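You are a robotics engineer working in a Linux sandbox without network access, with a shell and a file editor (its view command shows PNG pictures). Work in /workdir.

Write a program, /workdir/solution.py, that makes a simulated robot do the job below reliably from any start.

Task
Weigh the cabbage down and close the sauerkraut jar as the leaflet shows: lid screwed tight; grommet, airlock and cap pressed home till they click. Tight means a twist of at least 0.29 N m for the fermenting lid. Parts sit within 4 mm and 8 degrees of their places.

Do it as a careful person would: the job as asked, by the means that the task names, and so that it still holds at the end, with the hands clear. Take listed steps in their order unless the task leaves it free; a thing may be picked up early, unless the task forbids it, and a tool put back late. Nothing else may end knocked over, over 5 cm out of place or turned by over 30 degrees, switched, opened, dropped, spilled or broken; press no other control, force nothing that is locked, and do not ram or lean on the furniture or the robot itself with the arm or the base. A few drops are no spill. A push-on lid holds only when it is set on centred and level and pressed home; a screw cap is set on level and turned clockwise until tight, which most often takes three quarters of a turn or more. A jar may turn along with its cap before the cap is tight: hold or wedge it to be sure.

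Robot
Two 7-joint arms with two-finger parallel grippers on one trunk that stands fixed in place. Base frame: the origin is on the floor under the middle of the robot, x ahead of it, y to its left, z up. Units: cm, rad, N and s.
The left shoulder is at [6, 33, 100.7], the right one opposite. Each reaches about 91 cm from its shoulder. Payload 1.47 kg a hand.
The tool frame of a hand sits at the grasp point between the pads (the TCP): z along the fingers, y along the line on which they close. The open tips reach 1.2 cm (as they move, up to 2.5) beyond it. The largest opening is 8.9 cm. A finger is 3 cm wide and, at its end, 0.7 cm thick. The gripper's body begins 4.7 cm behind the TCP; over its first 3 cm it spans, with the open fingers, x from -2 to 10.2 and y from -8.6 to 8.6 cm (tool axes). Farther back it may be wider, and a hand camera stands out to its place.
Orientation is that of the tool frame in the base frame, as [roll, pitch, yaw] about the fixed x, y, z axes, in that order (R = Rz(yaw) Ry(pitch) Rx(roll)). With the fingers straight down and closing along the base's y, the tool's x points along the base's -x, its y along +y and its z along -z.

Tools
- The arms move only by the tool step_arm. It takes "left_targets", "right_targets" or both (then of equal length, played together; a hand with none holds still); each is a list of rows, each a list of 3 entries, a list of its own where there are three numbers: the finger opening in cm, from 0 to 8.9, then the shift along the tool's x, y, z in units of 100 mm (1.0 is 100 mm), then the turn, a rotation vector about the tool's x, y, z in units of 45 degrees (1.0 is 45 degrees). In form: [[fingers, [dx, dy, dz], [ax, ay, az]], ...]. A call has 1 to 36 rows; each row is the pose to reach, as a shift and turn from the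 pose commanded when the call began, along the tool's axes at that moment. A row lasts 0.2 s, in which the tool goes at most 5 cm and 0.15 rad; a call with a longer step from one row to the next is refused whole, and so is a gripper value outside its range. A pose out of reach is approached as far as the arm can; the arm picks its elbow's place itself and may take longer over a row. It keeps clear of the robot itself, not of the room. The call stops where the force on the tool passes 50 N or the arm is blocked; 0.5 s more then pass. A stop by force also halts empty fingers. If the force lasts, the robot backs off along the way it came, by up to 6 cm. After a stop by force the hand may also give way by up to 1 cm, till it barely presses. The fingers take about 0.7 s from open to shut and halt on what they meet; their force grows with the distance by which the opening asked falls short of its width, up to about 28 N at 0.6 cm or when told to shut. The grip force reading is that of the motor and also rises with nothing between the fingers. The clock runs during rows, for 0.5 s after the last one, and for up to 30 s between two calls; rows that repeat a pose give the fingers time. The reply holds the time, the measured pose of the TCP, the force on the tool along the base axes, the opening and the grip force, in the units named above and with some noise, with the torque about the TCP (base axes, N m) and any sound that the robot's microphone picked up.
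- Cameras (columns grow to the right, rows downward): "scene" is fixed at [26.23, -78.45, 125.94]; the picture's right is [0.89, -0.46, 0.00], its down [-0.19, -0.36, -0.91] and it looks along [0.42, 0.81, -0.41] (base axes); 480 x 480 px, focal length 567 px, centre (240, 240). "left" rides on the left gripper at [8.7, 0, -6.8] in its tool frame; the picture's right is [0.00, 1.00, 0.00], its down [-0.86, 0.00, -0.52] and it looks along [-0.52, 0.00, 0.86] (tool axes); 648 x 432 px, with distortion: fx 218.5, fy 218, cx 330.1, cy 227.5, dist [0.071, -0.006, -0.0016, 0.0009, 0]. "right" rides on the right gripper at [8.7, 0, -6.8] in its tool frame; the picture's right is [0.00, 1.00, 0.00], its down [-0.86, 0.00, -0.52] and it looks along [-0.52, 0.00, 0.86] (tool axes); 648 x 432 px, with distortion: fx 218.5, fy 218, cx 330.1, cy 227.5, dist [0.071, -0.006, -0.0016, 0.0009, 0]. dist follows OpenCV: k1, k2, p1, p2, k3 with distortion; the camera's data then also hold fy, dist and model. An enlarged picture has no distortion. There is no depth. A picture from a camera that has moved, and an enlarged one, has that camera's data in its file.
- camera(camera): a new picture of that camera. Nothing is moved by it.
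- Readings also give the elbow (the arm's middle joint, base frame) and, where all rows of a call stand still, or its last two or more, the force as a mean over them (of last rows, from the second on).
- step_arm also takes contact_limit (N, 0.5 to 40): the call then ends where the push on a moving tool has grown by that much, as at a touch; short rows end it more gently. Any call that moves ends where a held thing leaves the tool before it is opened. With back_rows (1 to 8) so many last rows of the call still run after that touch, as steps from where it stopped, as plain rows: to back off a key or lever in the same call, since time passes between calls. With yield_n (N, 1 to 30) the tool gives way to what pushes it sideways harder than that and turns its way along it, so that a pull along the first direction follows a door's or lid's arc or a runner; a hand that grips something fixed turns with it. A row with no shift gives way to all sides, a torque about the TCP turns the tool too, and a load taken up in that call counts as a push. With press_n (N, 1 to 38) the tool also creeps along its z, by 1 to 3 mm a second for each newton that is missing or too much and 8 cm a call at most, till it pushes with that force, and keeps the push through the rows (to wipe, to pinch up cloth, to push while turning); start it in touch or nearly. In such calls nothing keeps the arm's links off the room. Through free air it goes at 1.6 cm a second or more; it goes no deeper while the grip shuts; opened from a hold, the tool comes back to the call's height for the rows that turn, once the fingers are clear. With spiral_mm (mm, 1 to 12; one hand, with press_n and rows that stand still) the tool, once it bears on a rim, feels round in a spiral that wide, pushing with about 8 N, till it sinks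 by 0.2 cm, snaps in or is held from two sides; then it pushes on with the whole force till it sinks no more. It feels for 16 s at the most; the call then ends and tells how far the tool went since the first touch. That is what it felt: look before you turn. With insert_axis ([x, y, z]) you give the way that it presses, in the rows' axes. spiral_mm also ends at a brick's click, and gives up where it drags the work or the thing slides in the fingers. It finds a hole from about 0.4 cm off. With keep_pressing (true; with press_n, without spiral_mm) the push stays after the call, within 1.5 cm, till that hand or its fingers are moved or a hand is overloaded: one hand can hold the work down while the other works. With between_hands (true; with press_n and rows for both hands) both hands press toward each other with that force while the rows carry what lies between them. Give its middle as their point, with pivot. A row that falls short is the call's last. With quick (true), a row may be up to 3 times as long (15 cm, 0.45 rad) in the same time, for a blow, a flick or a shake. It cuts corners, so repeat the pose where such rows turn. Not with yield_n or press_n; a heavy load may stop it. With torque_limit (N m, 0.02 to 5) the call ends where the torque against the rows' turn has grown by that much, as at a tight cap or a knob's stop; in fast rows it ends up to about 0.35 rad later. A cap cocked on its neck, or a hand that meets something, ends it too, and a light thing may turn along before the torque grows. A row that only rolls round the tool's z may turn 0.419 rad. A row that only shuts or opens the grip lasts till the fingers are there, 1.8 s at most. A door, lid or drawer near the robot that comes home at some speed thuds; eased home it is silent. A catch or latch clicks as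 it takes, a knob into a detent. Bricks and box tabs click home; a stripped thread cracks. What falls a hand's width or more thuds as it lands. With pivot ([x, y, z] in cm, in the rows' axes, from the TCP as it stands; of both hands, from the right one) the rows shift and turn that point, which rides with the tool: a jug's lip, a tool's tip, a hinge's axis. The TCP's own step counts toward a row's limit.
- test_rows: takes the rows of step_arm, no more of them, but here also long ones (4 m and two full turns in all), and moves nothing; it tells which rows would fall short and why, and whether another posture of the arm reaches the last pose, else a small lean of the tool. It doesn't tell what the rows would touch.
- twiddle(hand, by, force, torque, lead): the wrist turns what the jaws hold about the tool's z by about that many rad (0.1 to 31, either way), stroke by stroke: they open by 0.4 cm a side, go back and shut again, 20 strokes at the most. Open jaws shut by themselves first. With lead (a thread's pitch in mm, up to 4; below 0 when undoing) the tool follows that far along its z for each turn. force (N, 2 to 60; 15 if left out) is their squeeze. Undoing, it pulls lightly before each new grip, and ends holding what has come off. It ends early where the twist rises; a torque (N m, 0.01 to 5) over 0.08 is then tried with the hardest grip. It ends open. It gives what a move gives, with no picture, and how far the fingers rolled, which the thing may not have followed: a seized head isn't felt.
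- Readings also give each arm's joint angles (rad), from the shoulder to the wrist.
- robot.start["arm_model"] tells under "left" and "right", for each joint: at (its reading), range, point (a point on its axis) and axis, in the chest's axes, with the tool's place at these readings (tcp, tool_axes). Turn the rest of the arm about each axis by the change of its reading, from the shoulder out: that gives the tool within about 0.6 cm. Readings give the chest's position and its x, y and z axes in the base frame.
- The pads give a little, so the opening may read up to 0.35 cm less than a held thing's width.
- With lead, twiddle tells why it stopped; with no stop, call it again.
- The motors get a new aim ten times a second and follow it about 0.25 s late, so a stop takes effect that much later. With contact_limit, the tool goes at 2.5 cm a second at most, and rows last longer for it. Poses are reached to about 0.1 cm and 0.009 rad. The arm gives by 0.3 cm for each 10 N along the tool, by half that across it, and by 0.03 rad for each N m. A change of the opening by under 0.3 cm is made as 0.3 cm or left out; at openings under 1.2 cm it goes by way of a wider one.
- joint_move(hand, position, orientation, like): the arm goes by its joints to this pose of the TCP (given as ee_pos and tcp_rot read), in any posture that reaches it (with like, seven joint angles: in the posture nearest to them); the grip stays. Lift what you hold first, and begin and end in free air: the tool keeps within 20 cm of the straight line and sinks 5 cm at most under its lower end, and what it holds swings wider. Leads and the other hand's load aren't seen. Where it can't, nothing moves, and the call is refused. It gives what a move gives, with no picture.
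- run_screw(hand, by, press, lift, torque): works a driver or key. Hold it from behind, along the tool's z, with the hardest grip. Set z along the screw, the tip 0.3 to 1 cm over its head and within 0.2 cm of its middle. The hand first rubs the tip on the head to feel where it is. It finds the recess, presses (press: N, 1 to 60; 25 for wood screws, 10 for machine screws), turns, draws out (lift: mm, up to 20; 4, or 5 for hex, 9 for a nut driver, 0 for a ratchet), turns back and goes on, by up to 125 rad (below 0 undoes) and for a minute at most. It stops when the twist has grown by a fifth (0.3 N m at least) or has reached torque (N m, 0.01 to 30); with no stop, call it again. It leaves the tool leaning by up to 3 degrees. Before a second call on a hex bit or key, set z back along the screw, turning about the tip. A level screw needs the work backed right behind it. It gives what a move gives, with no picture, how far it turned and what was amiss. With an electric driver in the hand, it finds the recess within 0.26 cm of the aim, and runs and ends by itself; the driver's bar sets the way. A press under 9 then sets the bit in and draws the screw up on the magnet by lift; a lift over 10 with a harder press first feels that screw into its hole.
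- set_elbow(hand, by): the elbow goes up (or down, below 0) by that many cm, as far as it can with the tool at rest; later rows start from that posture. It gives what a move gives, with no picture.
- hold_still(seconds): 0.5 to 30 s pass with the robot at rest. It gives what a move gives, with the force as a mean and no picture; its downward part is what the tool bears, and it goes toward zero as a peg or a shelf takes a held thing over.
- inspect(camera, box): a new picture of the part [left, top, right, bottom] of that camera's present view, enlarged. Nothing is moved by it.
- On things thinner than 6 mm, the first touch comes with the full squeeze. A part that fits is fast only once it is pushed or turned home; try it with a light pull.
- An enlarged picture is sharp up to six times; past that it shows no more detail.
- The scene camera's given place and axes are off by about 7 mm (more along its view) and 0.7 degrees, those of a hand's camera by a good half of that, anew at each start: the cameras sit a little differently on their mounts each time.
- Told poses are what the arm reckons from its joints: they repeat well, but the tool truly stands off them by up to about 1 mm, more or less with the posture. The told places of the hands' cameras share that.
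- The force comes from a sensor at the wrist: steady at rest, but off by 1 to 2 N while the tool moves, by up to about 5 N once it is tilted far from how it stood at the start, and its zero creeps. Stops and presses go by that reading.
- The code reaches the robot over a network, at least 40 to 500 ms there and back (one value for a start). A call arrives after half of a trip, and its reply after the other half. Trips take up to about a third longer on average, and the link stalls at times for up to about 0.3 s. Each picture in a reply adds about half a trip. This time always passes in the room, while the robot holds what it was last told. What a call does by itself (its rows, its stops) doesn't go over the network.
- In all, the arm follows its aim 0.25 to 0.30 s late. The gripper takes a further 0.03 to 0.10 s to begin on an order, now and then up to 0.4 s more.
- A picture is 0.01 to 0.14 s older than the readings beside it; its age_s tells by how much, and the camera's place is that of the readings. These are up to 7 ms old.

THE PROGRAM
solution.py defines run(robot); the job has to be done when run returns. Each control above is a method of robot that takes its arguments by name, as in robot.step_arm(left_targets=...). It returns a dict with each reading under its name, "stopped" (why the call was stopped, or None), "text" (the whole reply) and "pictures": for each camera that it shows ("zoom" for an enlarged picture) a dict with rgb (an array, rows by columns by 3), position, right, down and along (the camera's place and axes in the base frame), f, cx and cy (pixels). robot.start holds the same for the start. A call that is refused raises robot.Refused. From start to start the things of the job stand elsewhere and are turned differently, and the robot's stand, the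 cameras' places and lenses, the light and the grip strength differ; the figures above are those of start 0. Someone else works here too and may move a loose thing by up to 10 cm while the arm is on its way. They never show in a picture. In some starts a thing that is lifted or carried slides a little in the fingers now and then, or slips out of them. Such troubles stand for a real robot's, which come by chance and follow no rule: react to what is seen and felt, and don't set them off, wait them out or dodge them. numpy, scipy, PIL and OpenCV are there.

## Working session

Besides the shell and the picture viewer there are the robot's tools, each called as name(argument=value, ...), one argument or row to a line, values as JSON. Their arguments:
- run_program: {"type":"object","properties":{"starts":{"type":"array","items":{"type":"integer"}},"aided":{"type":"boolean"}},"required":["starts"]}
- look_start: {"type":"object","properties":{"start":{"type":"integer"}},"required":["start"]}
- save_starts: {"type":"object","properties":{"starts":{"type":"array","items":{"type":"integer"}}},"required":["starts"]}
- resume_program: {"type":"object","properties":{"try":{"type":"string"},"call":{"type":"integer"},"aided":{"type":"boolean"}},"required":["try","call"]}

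Start 0 reads:
time_s: 0.0
left_ee_pos: [37.68, 10.74, 111.0]
left_tcp_rot: [3.14, 0.0, 3.142]
left_wrist_force: [0.0, 0.0, 0.0]
left_wrist_torque: [0.0, 0.0, 0.0]
left_grip_width: 8.9
left_gripper_force: 0.0
left_joint angles: [0.892, -0.307, -0.229, 1.936, -0.07, 1.506, -2.463]
left_elbow: [4.4, 36.81, 130.2]
right_ee_pos: [40.6, -22.24, 106.89]
right_tcp_rot: [-3.142, 0.0, 3.14]
right_wrist_force: [0.0, 0.0, 0.0]
right_wrist_torque: [0.0, 0.0, 0.0]
right_grip_width: 8.9
right_gripper_force: 0.1
right_joint angles: [1.356, -0.621, -0.773, 2.115, -0.421, 1.506, -2.428]
right_elbow: [6.59, -47.5, 126.7]
chest position: [-0.01, -0.0, 100.7]
chest axes: [[1.0, -0.0004, 0.0], [0.0004, 1.0, 0.0], [0.0, 0.0, 1.0]]
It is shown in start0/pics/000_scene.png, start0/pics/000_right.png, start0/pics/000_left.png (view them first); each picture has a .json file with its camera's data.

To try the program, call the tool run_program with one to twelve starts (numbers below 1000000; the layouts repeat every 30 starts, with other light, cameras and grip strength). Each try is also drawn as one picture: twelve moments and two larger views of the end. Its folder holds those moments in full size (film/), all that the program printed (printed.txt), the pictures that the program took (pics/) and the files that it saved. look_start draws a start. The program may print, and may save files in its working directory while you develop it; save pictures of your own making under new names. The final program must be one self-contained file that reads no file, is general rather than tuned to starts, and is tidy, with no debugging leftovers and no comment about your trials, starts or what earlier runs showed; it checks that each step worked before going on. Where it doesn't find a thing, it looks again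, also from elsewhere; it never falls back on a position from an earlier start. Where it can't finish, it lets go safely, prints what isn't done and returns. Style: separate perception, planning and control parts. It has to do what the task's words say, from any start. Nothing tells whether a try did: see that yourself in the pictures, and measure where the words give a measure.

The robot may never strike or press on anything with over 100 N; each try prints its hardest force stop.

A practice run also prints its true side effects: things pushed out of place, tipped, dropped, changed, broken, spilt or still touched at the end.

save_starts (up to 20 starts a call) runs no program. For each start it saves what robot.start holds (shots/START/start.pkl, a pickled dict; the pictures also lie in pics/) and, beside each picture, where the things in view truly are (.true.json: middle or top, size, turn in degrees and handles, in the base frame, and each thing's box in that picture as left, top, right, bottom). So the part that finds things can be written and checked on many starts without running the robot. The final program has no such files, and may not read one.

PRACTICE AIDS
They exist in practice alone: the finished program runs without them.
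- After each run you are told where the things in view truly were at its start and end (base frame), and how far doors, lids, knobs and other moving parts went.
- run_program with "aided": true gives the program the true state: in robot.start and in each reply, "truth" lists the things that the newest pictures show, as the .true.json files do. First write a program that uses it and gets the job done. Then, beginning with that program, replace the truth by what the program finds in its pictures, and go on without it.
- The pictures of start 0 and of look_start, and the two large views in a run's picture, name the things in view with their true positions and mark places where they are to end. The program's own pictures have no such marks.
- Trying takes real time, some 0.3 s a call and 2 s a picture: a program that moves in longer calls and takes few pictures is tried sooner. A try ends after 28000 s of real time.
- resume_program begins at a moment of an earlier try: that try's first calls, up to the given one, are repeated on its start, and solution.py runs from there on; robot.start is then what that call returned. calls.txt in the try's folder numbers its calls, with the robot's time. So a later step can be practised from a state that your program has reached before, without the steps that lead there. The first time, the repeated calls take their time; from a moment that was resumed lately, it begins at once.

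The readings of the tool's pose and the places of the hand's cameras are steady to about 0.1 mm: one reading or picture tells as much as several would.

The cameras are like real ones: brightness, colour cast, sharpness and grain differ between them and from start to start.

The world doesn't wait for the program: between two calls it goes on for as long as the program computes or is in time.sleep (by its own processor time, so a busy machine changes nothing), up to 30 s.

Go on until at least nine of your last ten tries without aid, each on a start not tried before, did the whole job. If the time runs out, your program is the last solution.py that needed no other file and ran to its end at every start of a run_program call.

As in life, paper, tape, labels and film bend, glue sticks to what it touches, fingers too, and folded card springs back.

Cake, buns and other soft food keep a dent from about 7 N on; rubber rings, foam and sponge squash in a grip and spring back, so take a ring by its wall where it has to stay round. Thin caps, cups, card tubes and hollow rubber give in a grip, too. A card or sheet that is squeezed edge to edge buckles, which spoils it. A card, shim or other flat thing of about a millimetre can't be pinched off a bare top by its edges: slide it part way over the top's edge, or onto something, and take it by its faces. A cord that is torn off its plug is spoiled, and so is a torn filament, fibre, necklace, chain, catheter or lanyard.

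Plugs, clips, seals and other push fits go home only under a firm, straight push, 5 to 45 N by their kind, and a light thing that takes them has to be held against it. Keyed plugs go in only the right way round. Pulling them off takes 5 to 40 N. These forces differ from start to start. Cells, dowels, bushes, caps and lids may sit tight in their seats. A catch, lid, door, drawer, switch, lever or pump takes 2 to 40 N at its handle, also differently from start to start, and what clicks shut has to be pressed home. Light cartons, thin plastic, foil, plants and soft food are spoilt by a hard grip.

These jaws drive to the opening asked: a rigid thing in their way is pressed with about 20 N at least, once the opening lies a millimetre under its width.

```bash
cd /workdir; ls -laR . | head -50; cat start0/pics/*.json; nproc; free -g; python3 -c "import numpy, scipy, cv2, PIL; print(numpy.__version__, scipy.__version__, cv2.__version__, PIL.__version__)"
```

```text
.:
total 16
drwxr-xr-x  4 agent agent 4096 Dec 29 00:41 .
drwxr-xr-x 22 root  root  4096 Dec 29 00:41 ..
drwxr-xr-x  2 agent agent 4096 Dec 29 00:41 pics
drwxr-xr-x  3 agent agent 4096 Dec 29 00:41 start0

./pics:
total 8
drwxr-xr-x 2 agent agent 4096 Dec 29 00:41 .
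drwxr-xr-x 4 agent agent 4096 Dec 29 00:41 ..

./start0:
total 12
drwxr-xr-x 3 agent agent 4096 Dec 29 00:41 .
drwxr-xr-x 4 agent agent 4096 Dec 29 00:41 ..
drwxr-xr-x 2 agent agent 4096 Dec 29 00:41 pics

./start0/pics:
total 1164
drwxr-xr-x 2 agent agent   4096 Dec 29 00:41 .
drwxr-xr-x 3 agent agent   4096 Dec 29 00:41 ..
-rw-r--r-- 1 agent agent    271 Jan  1  1970 000_left.json
-rw-r--r-- 1 agent agent 421354 Jan  1  1970 000_left.png
-rw-r--r-- 1 agent agent    273 Jan  1  1970 000_right.json
-rw-r--r-- 1 agent agent 362796 Jan  1  1970 000_right.png
-rw-r--r-- 1 agent agent    193 Jan  1  1970 000_scene.json
-rw-r--r-- 1 agent agent 384477 Jan  1  1970 000_scene.png
{"position": [29.07, 10.75, 117.81], "right": [-0.0002, 1.0, 0.0005], "down": [0.8563, -0.0001, 0.5165], "along": [0.5165, 0.0005, -0.8563], "f": 218.5, "cx": 330.1, "cy": 227.5, "fy": 218.0, "dist": [0.071, -0.006, -0.0016, 0.0009, 0], "model": "radial", "age_s": 0.045}{"position": [31.97, -22.15, 113.72], "right": [0.0015, 1.0, -0.0011], "down": [0.8563, -0.0007, 0.5164], "along": [0.5164, -0.0017, -0.8563], "f": 218.5, "cx": 330.1, "cy": 227.5, "fy": 218.0, "dist": [0.071, -0.006, -0.0016, 0.0009, 0], "model": "radial", "age_s": 0.039}{"position": [26.23, -78.45, 125.94], "right": [0.8879, -0.46, 0.0], "down": [-0.1876, -0.3621, -0.9131], "along": [0.42, 0.8108, -0.4078], "f": 567.1, "cx": 240.0, "cy": 240.0, "age_s": 0.098}2
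               total        used        free      shared  buff/cache   available
Mem:               3           0           3           0           0           3
Swap:              0           0           0
2.3.5 1.16.1 4.12.0 12.3.0
```

View /workdir/start0/pics/000_scene.png

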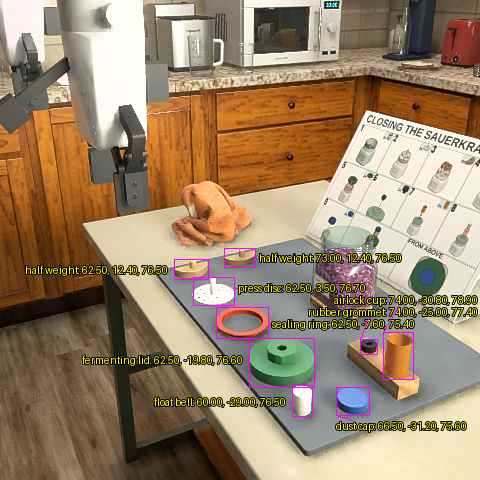

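View /workdir/start0/pics/000_right.png

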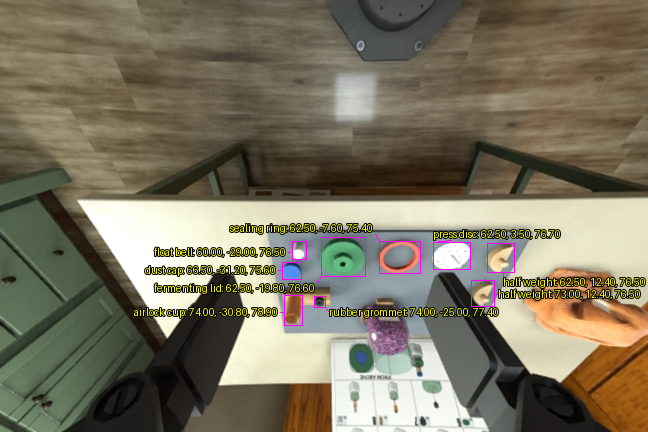

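View /workdir/start0/pics/000_left.png

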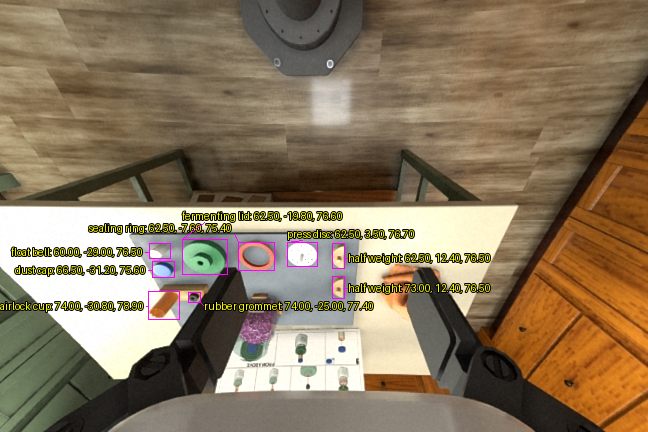

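save_starts(
  starts=[0,1,2,3,4,5,6,7,8,9,10,11,12,13,14,15,16,17,18,19],
)

```text
shots/0: start.pkl, pics/000_scene.true.json, pics/000_right.true.json, pics/000_left.true.json
shots/1: start.pkl, pics/000_scene.true.json, pics/000_right.true.json, pics/000_left.true.json
shots/2: start.pkl, pics/000_scene.true.json, pics/000_right.true.json, pics/000_left.true.json
shots/3: start.pkl, pics/000_scene.true.json, pics/000_right.true.json, pics/000_left.true.json
shots/4: start.pkl, pics/000_scene.true.json, pics/000_right.true.json, pics/000_left.true.json
shots/5: start.pkl, pics/000_scene.true.json, pics/000_right.true.json, pics/000_left.true.json
shots/6: start.pkl, pics/000_scene.true.json, pics/000_right.true.json, pics/000_left.true.json
shots/7: start.pkl, pics/000_scene.true.json, pics/000_right.true.json, pics/000_left.true.json
shots/8: start.pkl, pics/000_scene.true.json, pics/000_right.true.json, pics/000_left.true.json
shots/9: start.pkl, pics/000_scene.true.json, pics/000_right.true.json, pics/000_left.true.json
shots/10: start.pkl, pics/000_scene.true.json, pics/000_right.true.json, pics/000_left.true.json
shots/11: start.pkl, pics/000_scene.true.json, pics/000_right.true.json, pics/000_left.true.json
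shots/12: start.pkl, pics/000_scene.true.json, pics/000_right.true.json, pics/000_left.true.json
shots/13: start.pkl, pics/000_scene.true.json, pics/000_right.true.json, pics/000_left.true.json
shots/14: start.pkl, pics/000_scene.true.json, pics/000_right.true.json, pics/000_left.true.json
shots/15: start.pkl, pics/000_scene.true.json, pics/000_right.true.json, pics/000_left.true.json
shots/16: start.pkl, pics/000_scene.true.json, pics/000_right.true.json, pics/000_left.true.json
shots/17: start.pkl, pics/000_scene.true.json, pics/000_right.true.json, pics/000_left.true.json
shots/18: start.pkl, pics/000_scene.true.json, pics/000_right.true.json, pics/000_left.true.json
shots/19: start.pkl, pics/000_scene.true.json, pics/000_right.true.json, pics/000_left.true.json
```

```bash
cd /workdir; cat > solution.py <<'EOF'
import numpy as np
def run(robot):
    s = robot.start
    for k,v in s.items():
        if k!='pictures': print(k, v)
    r=robot.inspect(camera='scene', box=[300,100,480,320])
    print(r['text'])
    print({k:(v if k!='rgb' else v.shape) for k,v in r['pictures']['zoom'].items()})
    robot.inspect(camera='scene', box=[300,215,400,315])
    robot.inspect(camera='scene', box=[330,315,430,425])
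    robot.inspect(camera='scene', box=[230,320,340,430])
    robot.inspect(camera='scene', box=[160,235,280,345])
    robot.inspect(camera='right', box=[320,330,480,432])
EOF
```

```text
(no output)
```

run_program(
  starts=[0],
  aided=true,
)

```text
start 0: the program ran to its end; ended at 1 s after 6 calls; force stops 0; side effects: none; picture: runs/002_start0/film.png
truly, at the start (base frame, cm): press disc middle [62.5, 3.5, 76.7], turned -90.0 degrees; half weight middle [62.5, 12.4, 76.5], turned -90.0 degrees; half weight middle [73.0, 12.4, 76.5], turned -90.0 degrees; sealing ring middle [62.5, -7.6, 75.4], turned -90.0 degrees; float bell middle [60.0, -29.0, 76.5], turned -90.0 degrees; fermenting lid middle [62.5, -19.8, 76.6], turned -90.0 degrees; rubber grommet middle [74.0, -25.0, 77.4], turned -90.0 degrees; airlock cup middle [74.0, -30.8, 78.9], turned -90.0 degrees; dust cap middle [66.5, -31.2, 75.6], turned -90.0 degrees
truly, at the end (base frame, cm): press disc middle [62.5, 3.5, 76.7], turned -90.0 degrees; half weight middle [62.5, 12.4, 76.5], turned -90.0 degrees; half weight middle [73.0, 12.4, 76.5], turned -90.0 degrees; sealing ring middle [62.5, -7.6, 75.4], turned -90.0 degrees; float bell middle [60.0, -29.0, 76.5], turned -90.0 degrees; fermenting lid middle [62.5, -19.8, 76.6], turned -90.0 degrees; rubber grommet middle [74.0, -25.0, 77.4], turned -90.0 degrees; airlock cup middle [74.0, -30.8, 78.9], turned -90.0 degrees; dust cap middle [66.5, -31.2, 75.6], turned -90.0 degrees
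': 'float bell', 'centre': [60.0, -29.0, 76.5], 'size': [2.4, 2.4, 3.0], 'yaw': -90.0, 'tilt': 0, 'foot_top_z': [75.0, 78.0]}, {'name': 'fermenting lid', 'centre': [62.5, -19.8, 76.6], 'size': [9.4, 9.4, 3.2], 'yaw': -90.0, 'tilt': 0, 'foot_top_z': [75.0, 78.2]}, {'name': 'rubber grommet', 'centre': [74.0, -25.0, 77.4], 'size': [2.3, 2.3, 1.9], 'yaw': -90.0, 'tilt': 0, 'foot_top_z': [76.5, 78.4]}, {'name': 'airlock cup', 'centre': [74.0, -30.8, 78.9], 'size': [3.4, 3.4, 7.3], 'yaw': -90.0, 'tilt': 0, 'foot_top_z': [75.3, 82.6]}, {'name': 'dust cap', 'centre': [66.5, -31.2, 75.6], 'size': [4.1, 4.1, 1.2], 'yaw': -90.0, 'tilt': 0, 'foot_top_z': [75.0, 76.2]}]
arm_model {'left': {'at': [0.89221, -0.30718, -0.22846, 1.93522, -0.07016, 1.50657, -2.46249], 'range': [[-3.05433, 3.05433], [-2.02458, 2.05949], [-3.05433, 3.05433], [-0.05236, 3.15905], [-3.05433, 3.05433], [-1.65806, 3.10669], [-3.05433, 3.05433]], 'point': [[6.0, 33.0, 0.0], [6.0, 33.0, 0.0], [0.44, 39.9, 27.93], [4.42, 36.85, 29.47], [31.75, 15.5, 34.98], [31.75, 15.5, 34.98], [37.68, 10.74, 25.28]], 'axis': [[0.0, 0.0, -1.0], [0.7785, 0.6276, 0.0], [0.1898, -0.2355, -0.9532], [0.6227, 0.7794, -0.0685], [-0.7769, 0.6263, 0.0645], [0.6277, 0.7784, 0.0015], [-0.0006, -0.0014, 1.0]], 'slides': [False, False, False, False, False, False, False], 'tcp': [37.69, 10.76, 10.3], 'tool_axes': [[-1.0, -0.0006, -0.0006], [-0.0006, 1.0, 0.0014], [0.0006, 0.0014, -1.0]]}, 'right': {'at': [1.35577, -0.62204, -0.77336, 2.11516, -0.42062, 1.50622, -2.42688], 'range': [[-3.05433, 3.05433], [-2.02458, 2.05949], [-3.05433, 3.05433], [-0.05236, 3.15905], [-3.05433, 3.05433], [-1.65806, 3.10669], [-3.05433, 3.05433]], 'point': [[6.0, -33.0, 0.0], [6.0, -33.0, 0.0], [2.36, -49.68, 23.81], [6.59, -47.48, 26.0], [34.84, -27.2, 30.86], [34.84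, -27.2, 30.86], [40.59, -22.23, 21.17]], 'axis': [[0.0, 0.0, 1.0], [-0.977, 0.2134, 0.0], [-0.1244, -0.5693, 0.8127], [-0.5779, 0.7074, 0.4071], [0.7544, 0.6532, -0.0641], [-0.6546, 0.756, -0.0004], [0.0005, 0.0, -1.0]], 'slides': [False, False, False, False, False, False, False], 'tcp': [40.6, -22.23, 6.19], 'tool_axes': [[-1.0, 0.001, -0.0005], [0.001, 1.0, 0.0], [0.0005, 0.0, -1.0]]}}
2.18 times; it has an f, cx and cy of its own
{'position': array([ 26.23, -78.45, 125.94]), 'right': array([ 0.8879, -0.46  ,  0.    ]), 'down': array([-0.1876, -0.3621, -0.9131]), 'along': array([ 0.42  ,  0.8108, -0.4078]), 'f': 1237.3, 'cx': -43.6, 'cy': 305.5, 'age_s': 0.101, 'rgb': (480, 480, 3)}
```

```bash
cd /workdir; ls -R runs/002_start0; cat runs/002_start0/printed.txt | cut -c1-2500; cat shots/0/pics/000_scene.true.json
```

```text
runs/002_start0:
calls.txt
film
film.png
pics
printed.txt
solution.py

runs/002_start0/film:
00_0s.png
01_0s.png
02_0s.png
03_0s.png
04_0s.png
05_0s.png
06_1s.png
07_1s.png
08_1s.png
09_1s.png
10_1s.png
11_1s.png

runs/002_start0/pics:
000_left.json
000_left.png
000_right.json
000_right.png
000_scene.json
000_scene.png
001_zoom.json
001_zoom.png
002_zoom.json
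002_zoom.png
003_zoom.json
003_zoom.png
004_zoom.json
004_zoom.png
005_zoom.json
005_zoom.png
006_zoom.json
006_zoom.png
stopped None
text time_s: 0.0
left_ee_pos: [37.68, 10.74, 111.0]
left_tcp_rot: [3.14, 0.0, 3.142]
left_wrist_force: [0.0, 0.0, 0.0]
left_wrist_torque: [0.0, 0.0, 0.0]
left_grip_width: 8.9
left_gripper_force: 0.0
left_joint angles: [0.892, -0.307, -0.229, 1.936, -0.07, 1.506, -2.463]
left_elbow: [4.4, 36.81, 130.2]
right_ee_pos: [40.6, -22.24, 106.89]
right_tcp_rot: [-3.142, 0.0, 3.14]
right_wrist_force: [0.0, 0.0, 0.0]
right_wrist_torque: [0.0, 0.0, 0.0]
right_grip_width: 8.9
right_gripper_force: 0.1
right_joint angles: [1.356, -0.621, -0.773, 2.115, -0.421, 1.506, -2.428]
right_elbow: [6.59, -47.5, 126.7]
chest position: [-0.01, -0.0, 100.7]
chest axes: [[1.0, -0.0004, 0.0], [0.0004, 1.0, 0.0], [0.0, 0.0, 1.0]]
time_s 0.0
left_ee_pos [37.68, 10.74, 111.0]
left_tcp_rot [3.14, 0.0, 3.142]
left_wrist_force [0.0, 0.0, 0.0]
left_wrist_torque [0.0, 0.0, 0.0]
left_grip_width 8.9
left_gripper_force 0.0
left_joint angles [0.892, -0.307, -0.229, 1.936, -0.07, 1.506, -2.463]
left_elbow [4.4, 36.81, 130.2]
right_ee_pos [40.6, -22.24, 106.89]
right_tcp_rot [-3.142, 0.0, 3.14]
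right_wrist_force [0.0, 0.0, 0.0]
right_wrist_torque [0.0, 0.0, 0.0]
right_grip_width 8.9
right_gripper_force 0.1
right_joint angles [1.356, -0.621, -0.773, 2.115, -0.421, 1.506, -2.428]
right_elbow [6.59, -47.5, 126.7]
chest position [-0.01, -0.0, 100.7]
chest axes [[1.0, -0.0004, 0.0], [0.0004, 1.0, 0.0], [0.0, 0.0, 1.0]]
truth [{'name': 'press disc', 'centre': [62.5, 3.5, 76.7], 'size': [7.4, 7.4, 3.5], 'yaw': -90.0, 'tilt': 0, 'foot_top_z': [75.0, 78.5]}, {'name': 'half weight', 'centre': [62.5, 12.4, 76.5], 'size': [2.9, 7.0, 3.0], 'yaw': -90.0, 'tilt': 0, 'foot_top_z': [75.0, 78.0]}, {'name': 'half weight', 'centre': [73.0, 12.4, 76.5], 'size': [2.9, 7.0, 3.0], 'yaw': -90.0, 'tilt': 0, 'foot_top_z': [75.0, 78.0]}, {'name': 'sealing ring', 'centre': [62.5, -7.6, 75.4], 'size': [8.5, 8.5, 0.9], 'yaw': -90.0, 'tilt': 0, 'foot_top_z': [75.0, 75.9]}, {'name': 'float bell', 'centre': [60.0, -29.0, 76.5], 'size': [2.4, 2.4, 3.0], 'yaw': -90.0, 'tilt': 0, 'foot_top_z': [75.0, 78.0]}, {'name': 'fermenting lid', 'centre': [62.5, -19.8, 76.6], 'size': [9.4, 9.4, 3.2], 'yaw': -90.0, 'tilt': 0, 'foot_top_z': [75.0, 78.2]}, {'name': 'rubber grommet', 'centre': [74.0, -25.0, 77.4], 'size': [2.3, 2.3, 1.9], 'yaw': -90.0, 'tilt': 0, 'foot_top_z': [76.5, 78.4]}, {'name': 'airlock cup', 'centre': [74.0, -30.8, 78.9], 'size': [3.4, 3.4, 7.3], 'yaw': -90.0, 'tilt': 0, 'foot_top_z': [75.3, 82.6]}, {'name': 'dust cap', 'centre': [66.5, -31.2, 75.6], 'size': [4.1, 4.1, 1.2], 'yaw': -90.0, 'tilt': 0, 'foot_top_z': [75.0, 76.2]}]
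arm_model {'left': {'at': [0.89221, -0.30718, -0.22846, 1.93522, -0.07016, 1.50657, -2.46249], 'range': [[-3.05433, 3.05433], [-2.02458, 2.05949], [-3.05433, 3.05433], [-0.05236, 3.15905], [-3.05433, 3.05433], [-1.65806, 3.10669], [-3.05433, 3.05433]], 'point': [[6.0, 33.0, 0.0], [6.0, 33.0, 0.0], [0.44, 39.9, 27.93], [4.42, 36.85, 29.47], [31.75, 15.5, 34.98], [31.75, 15.5, 34.98], [37.68, 10.74, 25.28]], 'axis': [[0.0, 0.0, -1.0], [0.7785, 0.6276, 0.0], [0.1898, -0.2355, -0.9532], [0.6227, 0.7794, -0.0685], [-0.7769, 0.6263, 0.0645], [0.6277, 0.7784, 0.0015], [-0.0006, -0.0014, 1.0]], 'slides': [False, False, False, False, False, False, False], 'tcp': [37.69, 10.76, 10.3], 'tool_axes': [[-1.0, -0.0006, -0.0006], [-0.0006, 1.0, 0.0014], [0.0006, 0.0014, -1.0]]}, 'right': {'at': [1.35577, -0.62204, -0.77336, 2.11516, -0.42062, 1.50622, -2.42688], 'range': [[-3.05433, 3.05433], [-2.02458, 2.05949], [-3.05433, 3.05433], [-0.05236, 3.15905], [-3.05433, 3.05433], [-1.65806, 3.10669], [-3.05433, 3.05433]], 'point': [[6.0, -33.0, 0.0], [6.0, -33.0, 0.0], [2.36, -49.68, 23.81], [6.59, -47.48, 26.0], [34.84, -27.2, 30.86], [34.84, -27.2, 30.86], [40.59, -22.23, 21.17]], 'axis': [[0.0, 0.0, 1.0], [-0.977, 0.2134, 0.0], [-0.1244, -0.5693, 0.8127], [-0.5779, 0.7074, 0.4071], [0.7544, 0.6532, -0.0641], [-0.6546, 0.756, -0.0004], [0.0005, 0.0, -1.0]], 'slides': [False, False, False, False, False, False, False], 'tcp': [40.6, -22.23, 6.19], 'tool_axes': [[-1.0, 0.001, -0.0005], [0.001, 1.0, 0.0], [0.0005, 0.0, -1.0]]}}
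2.18 times; it has an f, cx and cy of its own
{'position': array([ 26.23, -78.45, 125.94]), 'right': array([ 0.8879, -0.46  ,  0.    ]), 'down': array([-0.1876, -0.3621, -0.9131]), 'along': array([ 0.42  ,  0.8108, -0.4078]), 'f': 1237.3, 'cx': -43.6, 'cy': 305.5, 'age_s': 0.101, 'rgb': (480, 480, 3)}
{"time_s": 0.0, "things": [{"name": "press disc", "centre": [62.5, 3.5, 76.7], "size": [7.4, 7.4, 3.5], "yaw": -90.0, "tilt": 0, "foot_top_z": [75.0, 78.5], "box": [193, 277, 234, 305]}, {"name": "half weight", "centre": [62.5, 12.4, 76.5], "size": [2.9, 7.0, 3.0], "yaw": -90.0, "tilt": 0, "foot_top_z": [75.0, 78.0], "box": [174, 259, 208, 279]}, {"name": "half weight", "centre": [73.0, 12.4, 76.5], "size": [2.9, 7.0, 3.0], "yaw": -90.0, "tilt": 0, "foot_top_z": [75.0, 78.0], "box": [224, 248, 255, 267]}, {"name": "sealing ring", "centre": [62.5, -7.6, 75.4], "size": [8.5, 8.5, 0.9], "yaw": -90.0, "tilt": 0, "foot_top_z": [75.0, 75.9], "box": [216, 307, 268, 338]}, {"name": "float bell", "centre": [60.0, -29.0, 76.5], "size": [2.4, 2.4, 3.0], "yaw": -90.0, "tilt": 0, "foot_top_z": [75.0, 78.0], "box": [292, 385, 312, 416]}, {"name": "fermenting lid", "centre": [62.5, -19.8, 76.6], "size": [9.4, 9.4, 3.2], "yaw": -90.0, "tilt": 0, "foot_top_z": [75.0, 78.2], "box": [249, 338, 314, 387]}, {"name": "rubber grommet", "centre": [74.0, -25.0, 77.4], "size": [2.3, 2.3, 1.9], "yaw": -90.0, "tilt": 0, "foot_top_z": [76.5, 78.4], "box": [360, 339, 377, 354]}, {"name": "airlock cup", "centre": [74.0, -30.8, 78.9], "size": [3.4, 3.4, 7.3], "yaw": -90.0, "tilt": 0, "foot_top_z": [75.3, 82.6], "box": [383, 332, 413, 379]}, {"name": "dust cap", "centre": [66.5, -31.2, 75.6], "size": [4.1, 4.1, 1.2], "yaw": -90.0, "tilt": 0, "foot_top_z": [75.0, 76.2], "box": [336, 387, 369, 415]}]}
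```

View /workdir/runs/002_start0/pics/001_zoom.png

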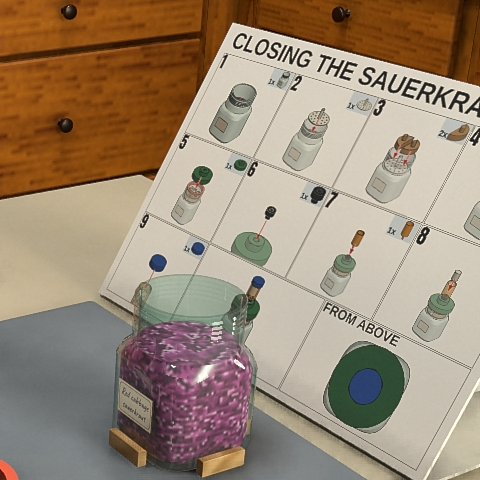

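View /workdir/runs/002_start0/pics/002_zoom.png

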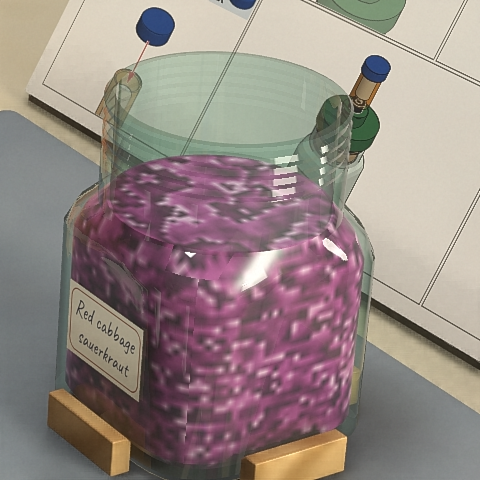

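View /workdir/runs/002_start0/pics/003_zoom.png

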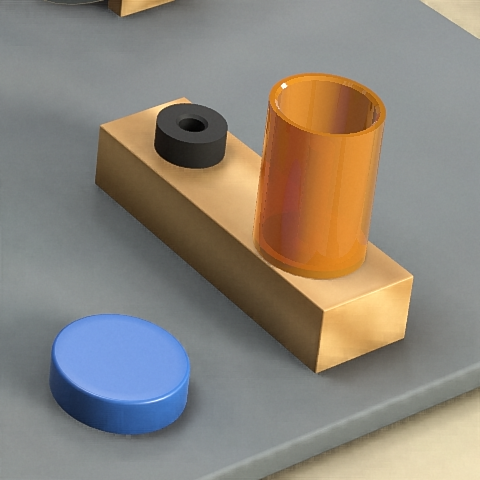

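View /workdir/runs/002_start0/pics/004_zoom.png

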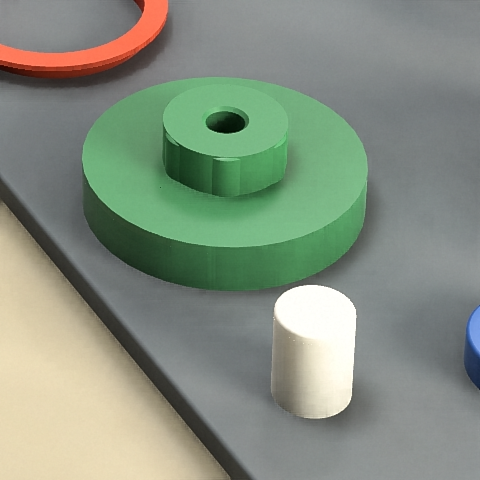

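View /workdir/runs/002_start0/pics/005_zoom.png

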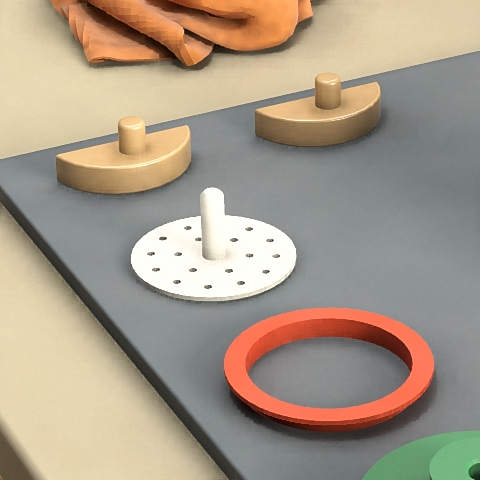

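View /workdir/runs/002_start0/film.png

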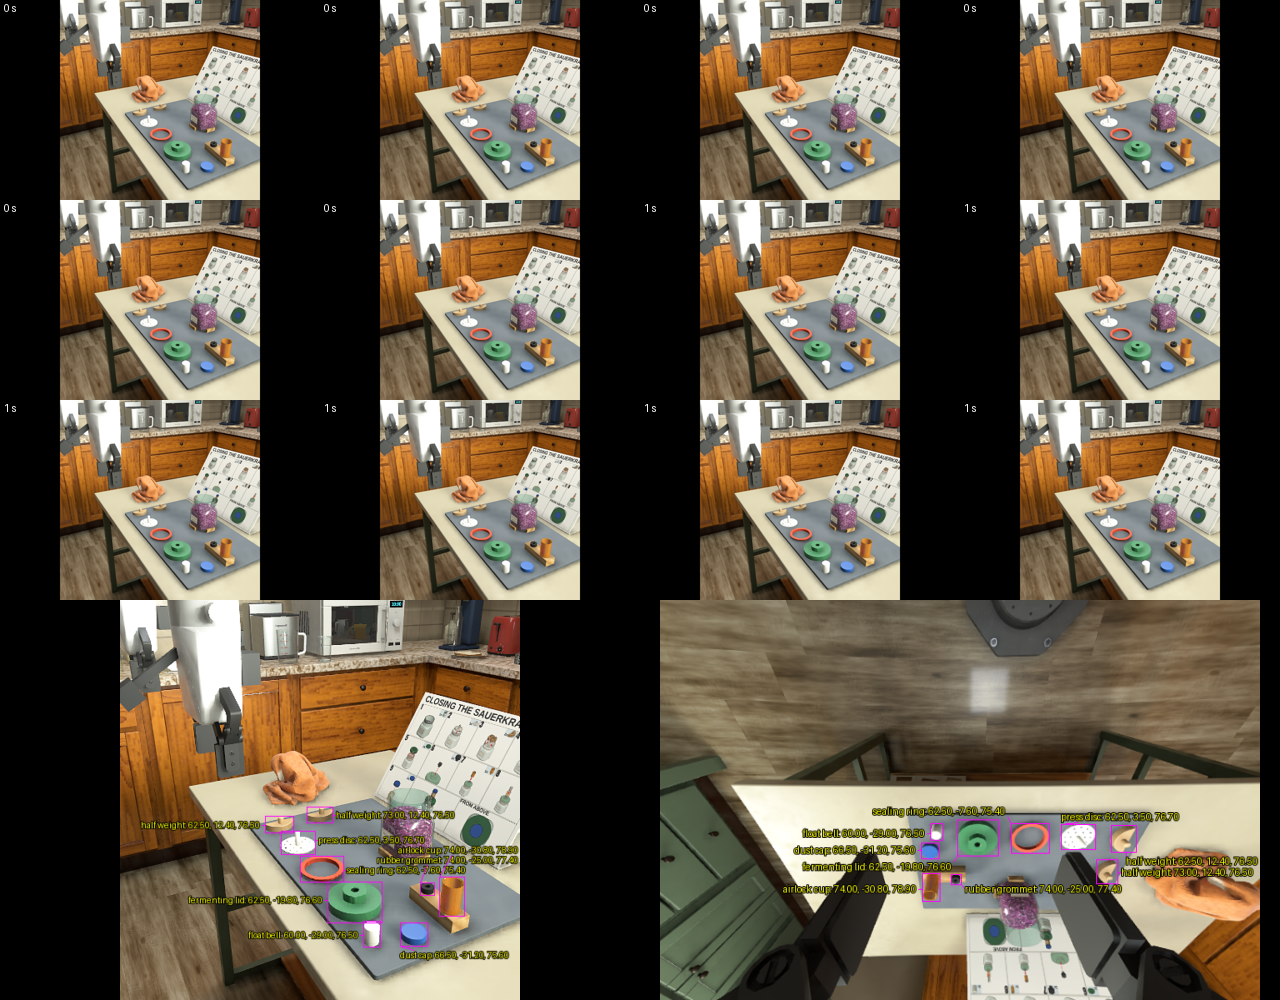

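save_starts(
  starts=[30,31,32,33,34,35,36,37,38,39,40,41,42,43,44,45,46,47,48,49],
)

```text
shots/30: start.pkl, pics/000_scene.true.json, pics/000_right.true.json, pics/000_left.true.json
shots/31: start.pkl, pics/000_scene.true.json, pics/000_right.true.json, pics/000_left.true.json
shots/32: start.pkl, pics/000_scene.true.json, pics/000_right.true.json, pics/000_left.true.json
shots/33: start.pkl, pics/000_scene.true.json, pics/000_right.true.json, pics/000_left.true.json
shots/34: start.pkl, pics/000_scene.true.json, pics/000_right.true.json, pics/000_left.true.json
shots/35: start.pkl, pics/000_scene.true.json, pics/000_right.true.json, pics/000_left.true.json
shots/36: start.pkl, pics/000_scene.true.json, pics/000_right.true.json, pics/000_left.true.json
shots/37: start.pkl, pics/000_scene.true.json, pics/000_right.true.json, pics/000_left.true.json
shots/38: start.pkl, pics/000_scene.true.json, pics/000_right.true.json, pics/000_left.true.json
shots/39: start.pkl, pics/000_scene.true.json, pics/000_right.true.json, pics/000_left.true.json
shots/40: start.pkl, pics/000_scene.true.json, pics/000_right.true.json, pics/000_left.true.json
shots/41: start.pkl, pics/000_scene.true.json, pics/000_right.true.json, pics/000_left.true.json
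shots/42: start.pkl, pics/000_scene.true.json, pics/000_right.true.json, pics/000_left.true.json
shots/43: start.pkl, pics/000_scene.true.json, pics/000_right.true.json, pics/000_left.true.json
shots/44: start.pkl, pics/000_scene.true.json, pics/000_right.true.json, pics/000_left.true.json
shots/45: start.pkl, pics/000_scene.true.json, pics/000_right.true.json, pics/000_left.true.json
shots/46: start.pkl, pics/000_scene.true.json, pics/000_right.true.json, pics/000_left.true.json
shots/47: start.pkl, pics/000_scene.true.json, pics/000_right.true.json, pics/000_left.true.json
shots/48: start.pkl, pics/000_scene.true.json, pics/000_right.true.json, pics/000_left.true.json
shots/49: start.pkl, pics/000_scene.true.json, pics/000_right.true.json, pics/000_left.true.json
```

```bash
cd /workdir; mkdir -p tmp; cat > tmp/mont.py <<'EOF'
import pickle, json, numpy as np, cv2
ims=[];ims2=[]
for i in range(20):
    s=pickle.load(open(f'shots/{i}/start.pkl','rb'))
    ims.append(cv2.resize(s['pictures']['scene']['rgb'],(400,400),interpolation=cv2.INTER_AREA))
    ims2.append(cv2.resize(s['pictures']['right']['rgb'],(486,324),interpolation=cv2.INTER_AREA))
    t={}
    for c in ['scene','left','right']:
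        for th in json.load(open(f'shots/{i}/pics/000_{c}.true.json'))['things']:
            t[(th['name'],tuple(th['centre']))]=th
    print(i, s['left_ee_pos'], s['right_ee_pos'], s['chest position'], s['pictures']['scene']['position'], s['pictures']['scene']['f'], s['pictures']['right']['f'])
    for k,th in t.items(): print('    ',th['name'],th['centre'],th['size'],th['yaw'],th['foot_top_z'])
m=np.vstack([np.hstack(ims[r*5:r*5+5]) for r in range(4)])
cv2.imwrite('tmp/m1.png',m[:,:,::-1])
m=np.vstack([np.hstack(ims2[r*4:r*4+4]) for r in range(5)])
cv2.imwrite('tmp/m2.png',m[:,:,::-1])
EOF
python3 tmp/mont.py
```

```text
0 [37.68, 10.74, 111.0] [40.6, -22.24, 106.89] [-0.01, -0.0, 100.7] [ 26.23 -78.45 125.94] 567.1 218.5
     press disc [62.5, 3.5, 76.7] [7.4, 7.4, 3.5] -90.0 [75.0, 78.5]
     half weight [62.5, 12.4, 76.5] [2.9, 7.0, 3.0] -90.0 [75.0, 78.0]
     half weight [73.0, 12.4, 76.5] [2.9, 7.0, 3.0] -90.0 [75.0, 78.0]
     sealing ring [62.5, -7.6, 75.4] [8.5, 8.5, 0.9] -90.0 [75.0, 75.9]
     float bell [60.0, -29.0, 76.5] [2.4, 2.4, 3.0] -90.0 [75.0, 78.0]
     fermenting lid [62.5, -19.8, 76.6] [9.4, 9.4, 3.2] -90.0 [75.0, 78.2]
     rubber grommet [74.0, -25.0, 77.4] [2.3, 2.3, 1.9] -90.0 [76.5, 78.4]
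     airlock cup [74.0, -30.8, 78.9] [3.4, 3.4, 7.3] -90.0 [75.3, 82.6]
     dust cap [66.5, -31.2, 75.6] [4.1, 4.1, 1.2] -90.0 [75.0, 76.2]
1 [50.76, 7.53, 109.57] [36.06, -29.03, 109.08] [-0.01, -0.0, 100.69] [  3.2   49.8  110.34] 637.5 218.5
     press disc [62.5, 3.5, 76.7] [7.4, 7.4, 3.5] -90.0 [75.0, 78.5]
     half weight [62.5, 12.4, 76.5] [2.9, 7.0, 3.0] -90.0 [75.0, 78.0]
     half weight [73.0, 12.4, 76.5] [2.9, 7.0, 3.0] -90.0 [75.0, 78.0]
     sealing ring [62.5, -7.6, 75.4] [8.5, 8.5, 0.9] -90.0 [75.0, 75.9]
     float bell [60.0, -29.0, 76.5] [2.4, 2.4, 3.0] -90.0 [75.0, 78.0]
     fermenting lid [62.5, -19.8, 76.6] [9.4, 9.4, 3.2] -90.0 [75.0, 78.2]
     rubber grommet [74.0, -25.0, 77.4] [2.3, 2.3, 1.9] -90.0 [76.5, 78.4]
     airlock cup [74.0, -30.8, 78.9] [3.4, 3.4, 7.3] -90.0 [75.3, 82.6]
     dust cap [66.5, -31.2, 75.6] [4.1, 4.1, 1.2] -90.0 [75.0, 76.2]
2 [38.14, 8.95, 106.2] [40.61, -22.21, 103.51] [-0.01, -0.0, 100.7] [  17.26 -117.33  120.58] 659.4 218.5
     press disc [62.5, 3.5, 76.7] [7.4, 7.4, 3.5] -90.0 [75.0, 78.5]
     half weight [62.5, 12.4, 76.5] [2.9, 7.0, 3.0] -90.0 [75.0, 78.0]
     half weight [73.0, 12.4, 76.5] [2.9, 7.0, 3.0] -90.0 [75.0, 78.0]
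     sealing ring [62.5, -7.6, 75.4] [8.5, 8.5, 0.9] -90.0 [75.0, 75.9]
     float bell [60.0, -29.0, 76.5] [2.4, 2.4, 3.0] -90.0 [75.0, 78.0]
     fermenting lid [62.5, -19.8, 76.6] [9.4, 9.4, 3.2] -90.0 [75.0, 78.2]
     rubber grommet [74.0, -25.0, 77.4] [2.3, 2.3, 1.9] -90.0 [76.5, 78.4]
     airlock cup [74.0, -30.8, 78.9] [3.4, 3.4, 7.3] -90.0 [75.3, 82.6]
     dust cap [66.5, -31.2, 75.6] [4.1, 4.1, 1.2] -90.0 [75.0, 76.2]
3 [59.3, 8.56, 104.58] [33.8, -19.79, 112.01] [-0.0, 0.01, 100.68] [   4.86 -111.09  122.34] 659.4 218.5
     press disc [62.5, 3.5, 76.7] [7.4, 7.4, 3.5] -90.0 [75.0, 78.5]
     half weight [62.5, 12.4, 76.5] [2.9, 7.0, 3.0] -90.0 [75.0, 78.0]
     half weight [73.0, 12.4, 76.5] [2.9, 7.0, 3.0] -90.0 [75.0, 78.0]
     sealing ring [62.5, -7.6, 75.4] [8.5, 8.5, 0.9] -90.0 [75.0, 75.9]
     float bell [60.0, -29.0, 76.5] [2.4, 2.4, 3.0] -90.0 [75.0, 78.0]
     fermenting lid [62.5, -19.8, 76.6] [9.4, 9.4, 3.2] -90.0 [75.0, 78.2]
     rubber grommet [74.0, -25.0, 77.4] [2.3, 2.3, 1.9] -90.0 [76.5, 78.4]
     airlock cup [74.0, -30.8, 78.9] [3.4, 3.4, 7.3] -90.0 [75.3, 82.6]
     dust cap [66.5, -31.2, 75.6] [4.1, 4.1, 1.2] -90.0 [75.0, 76.2]
     sauerkraut jar [81.5, -9.0, 81.3] [9.2, 9.2, 12.6] -90.0 [75.0, 87.6]
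     slate slab [73.5, -9.0, 75.7] [53.0, 34.0, 3.4] -90.0 [74.0, 77.4]Traceback (most recent call last):
  File "/workdir/tmp/mont.py", line 12, in <module>
    for k,th in t.items(): print('    ',th['name'],th['centre'],th['size'],th['yaw'],th['foot_top_z'])
                                                                ~~^^^^^^^^
KeyError: 'size'
```

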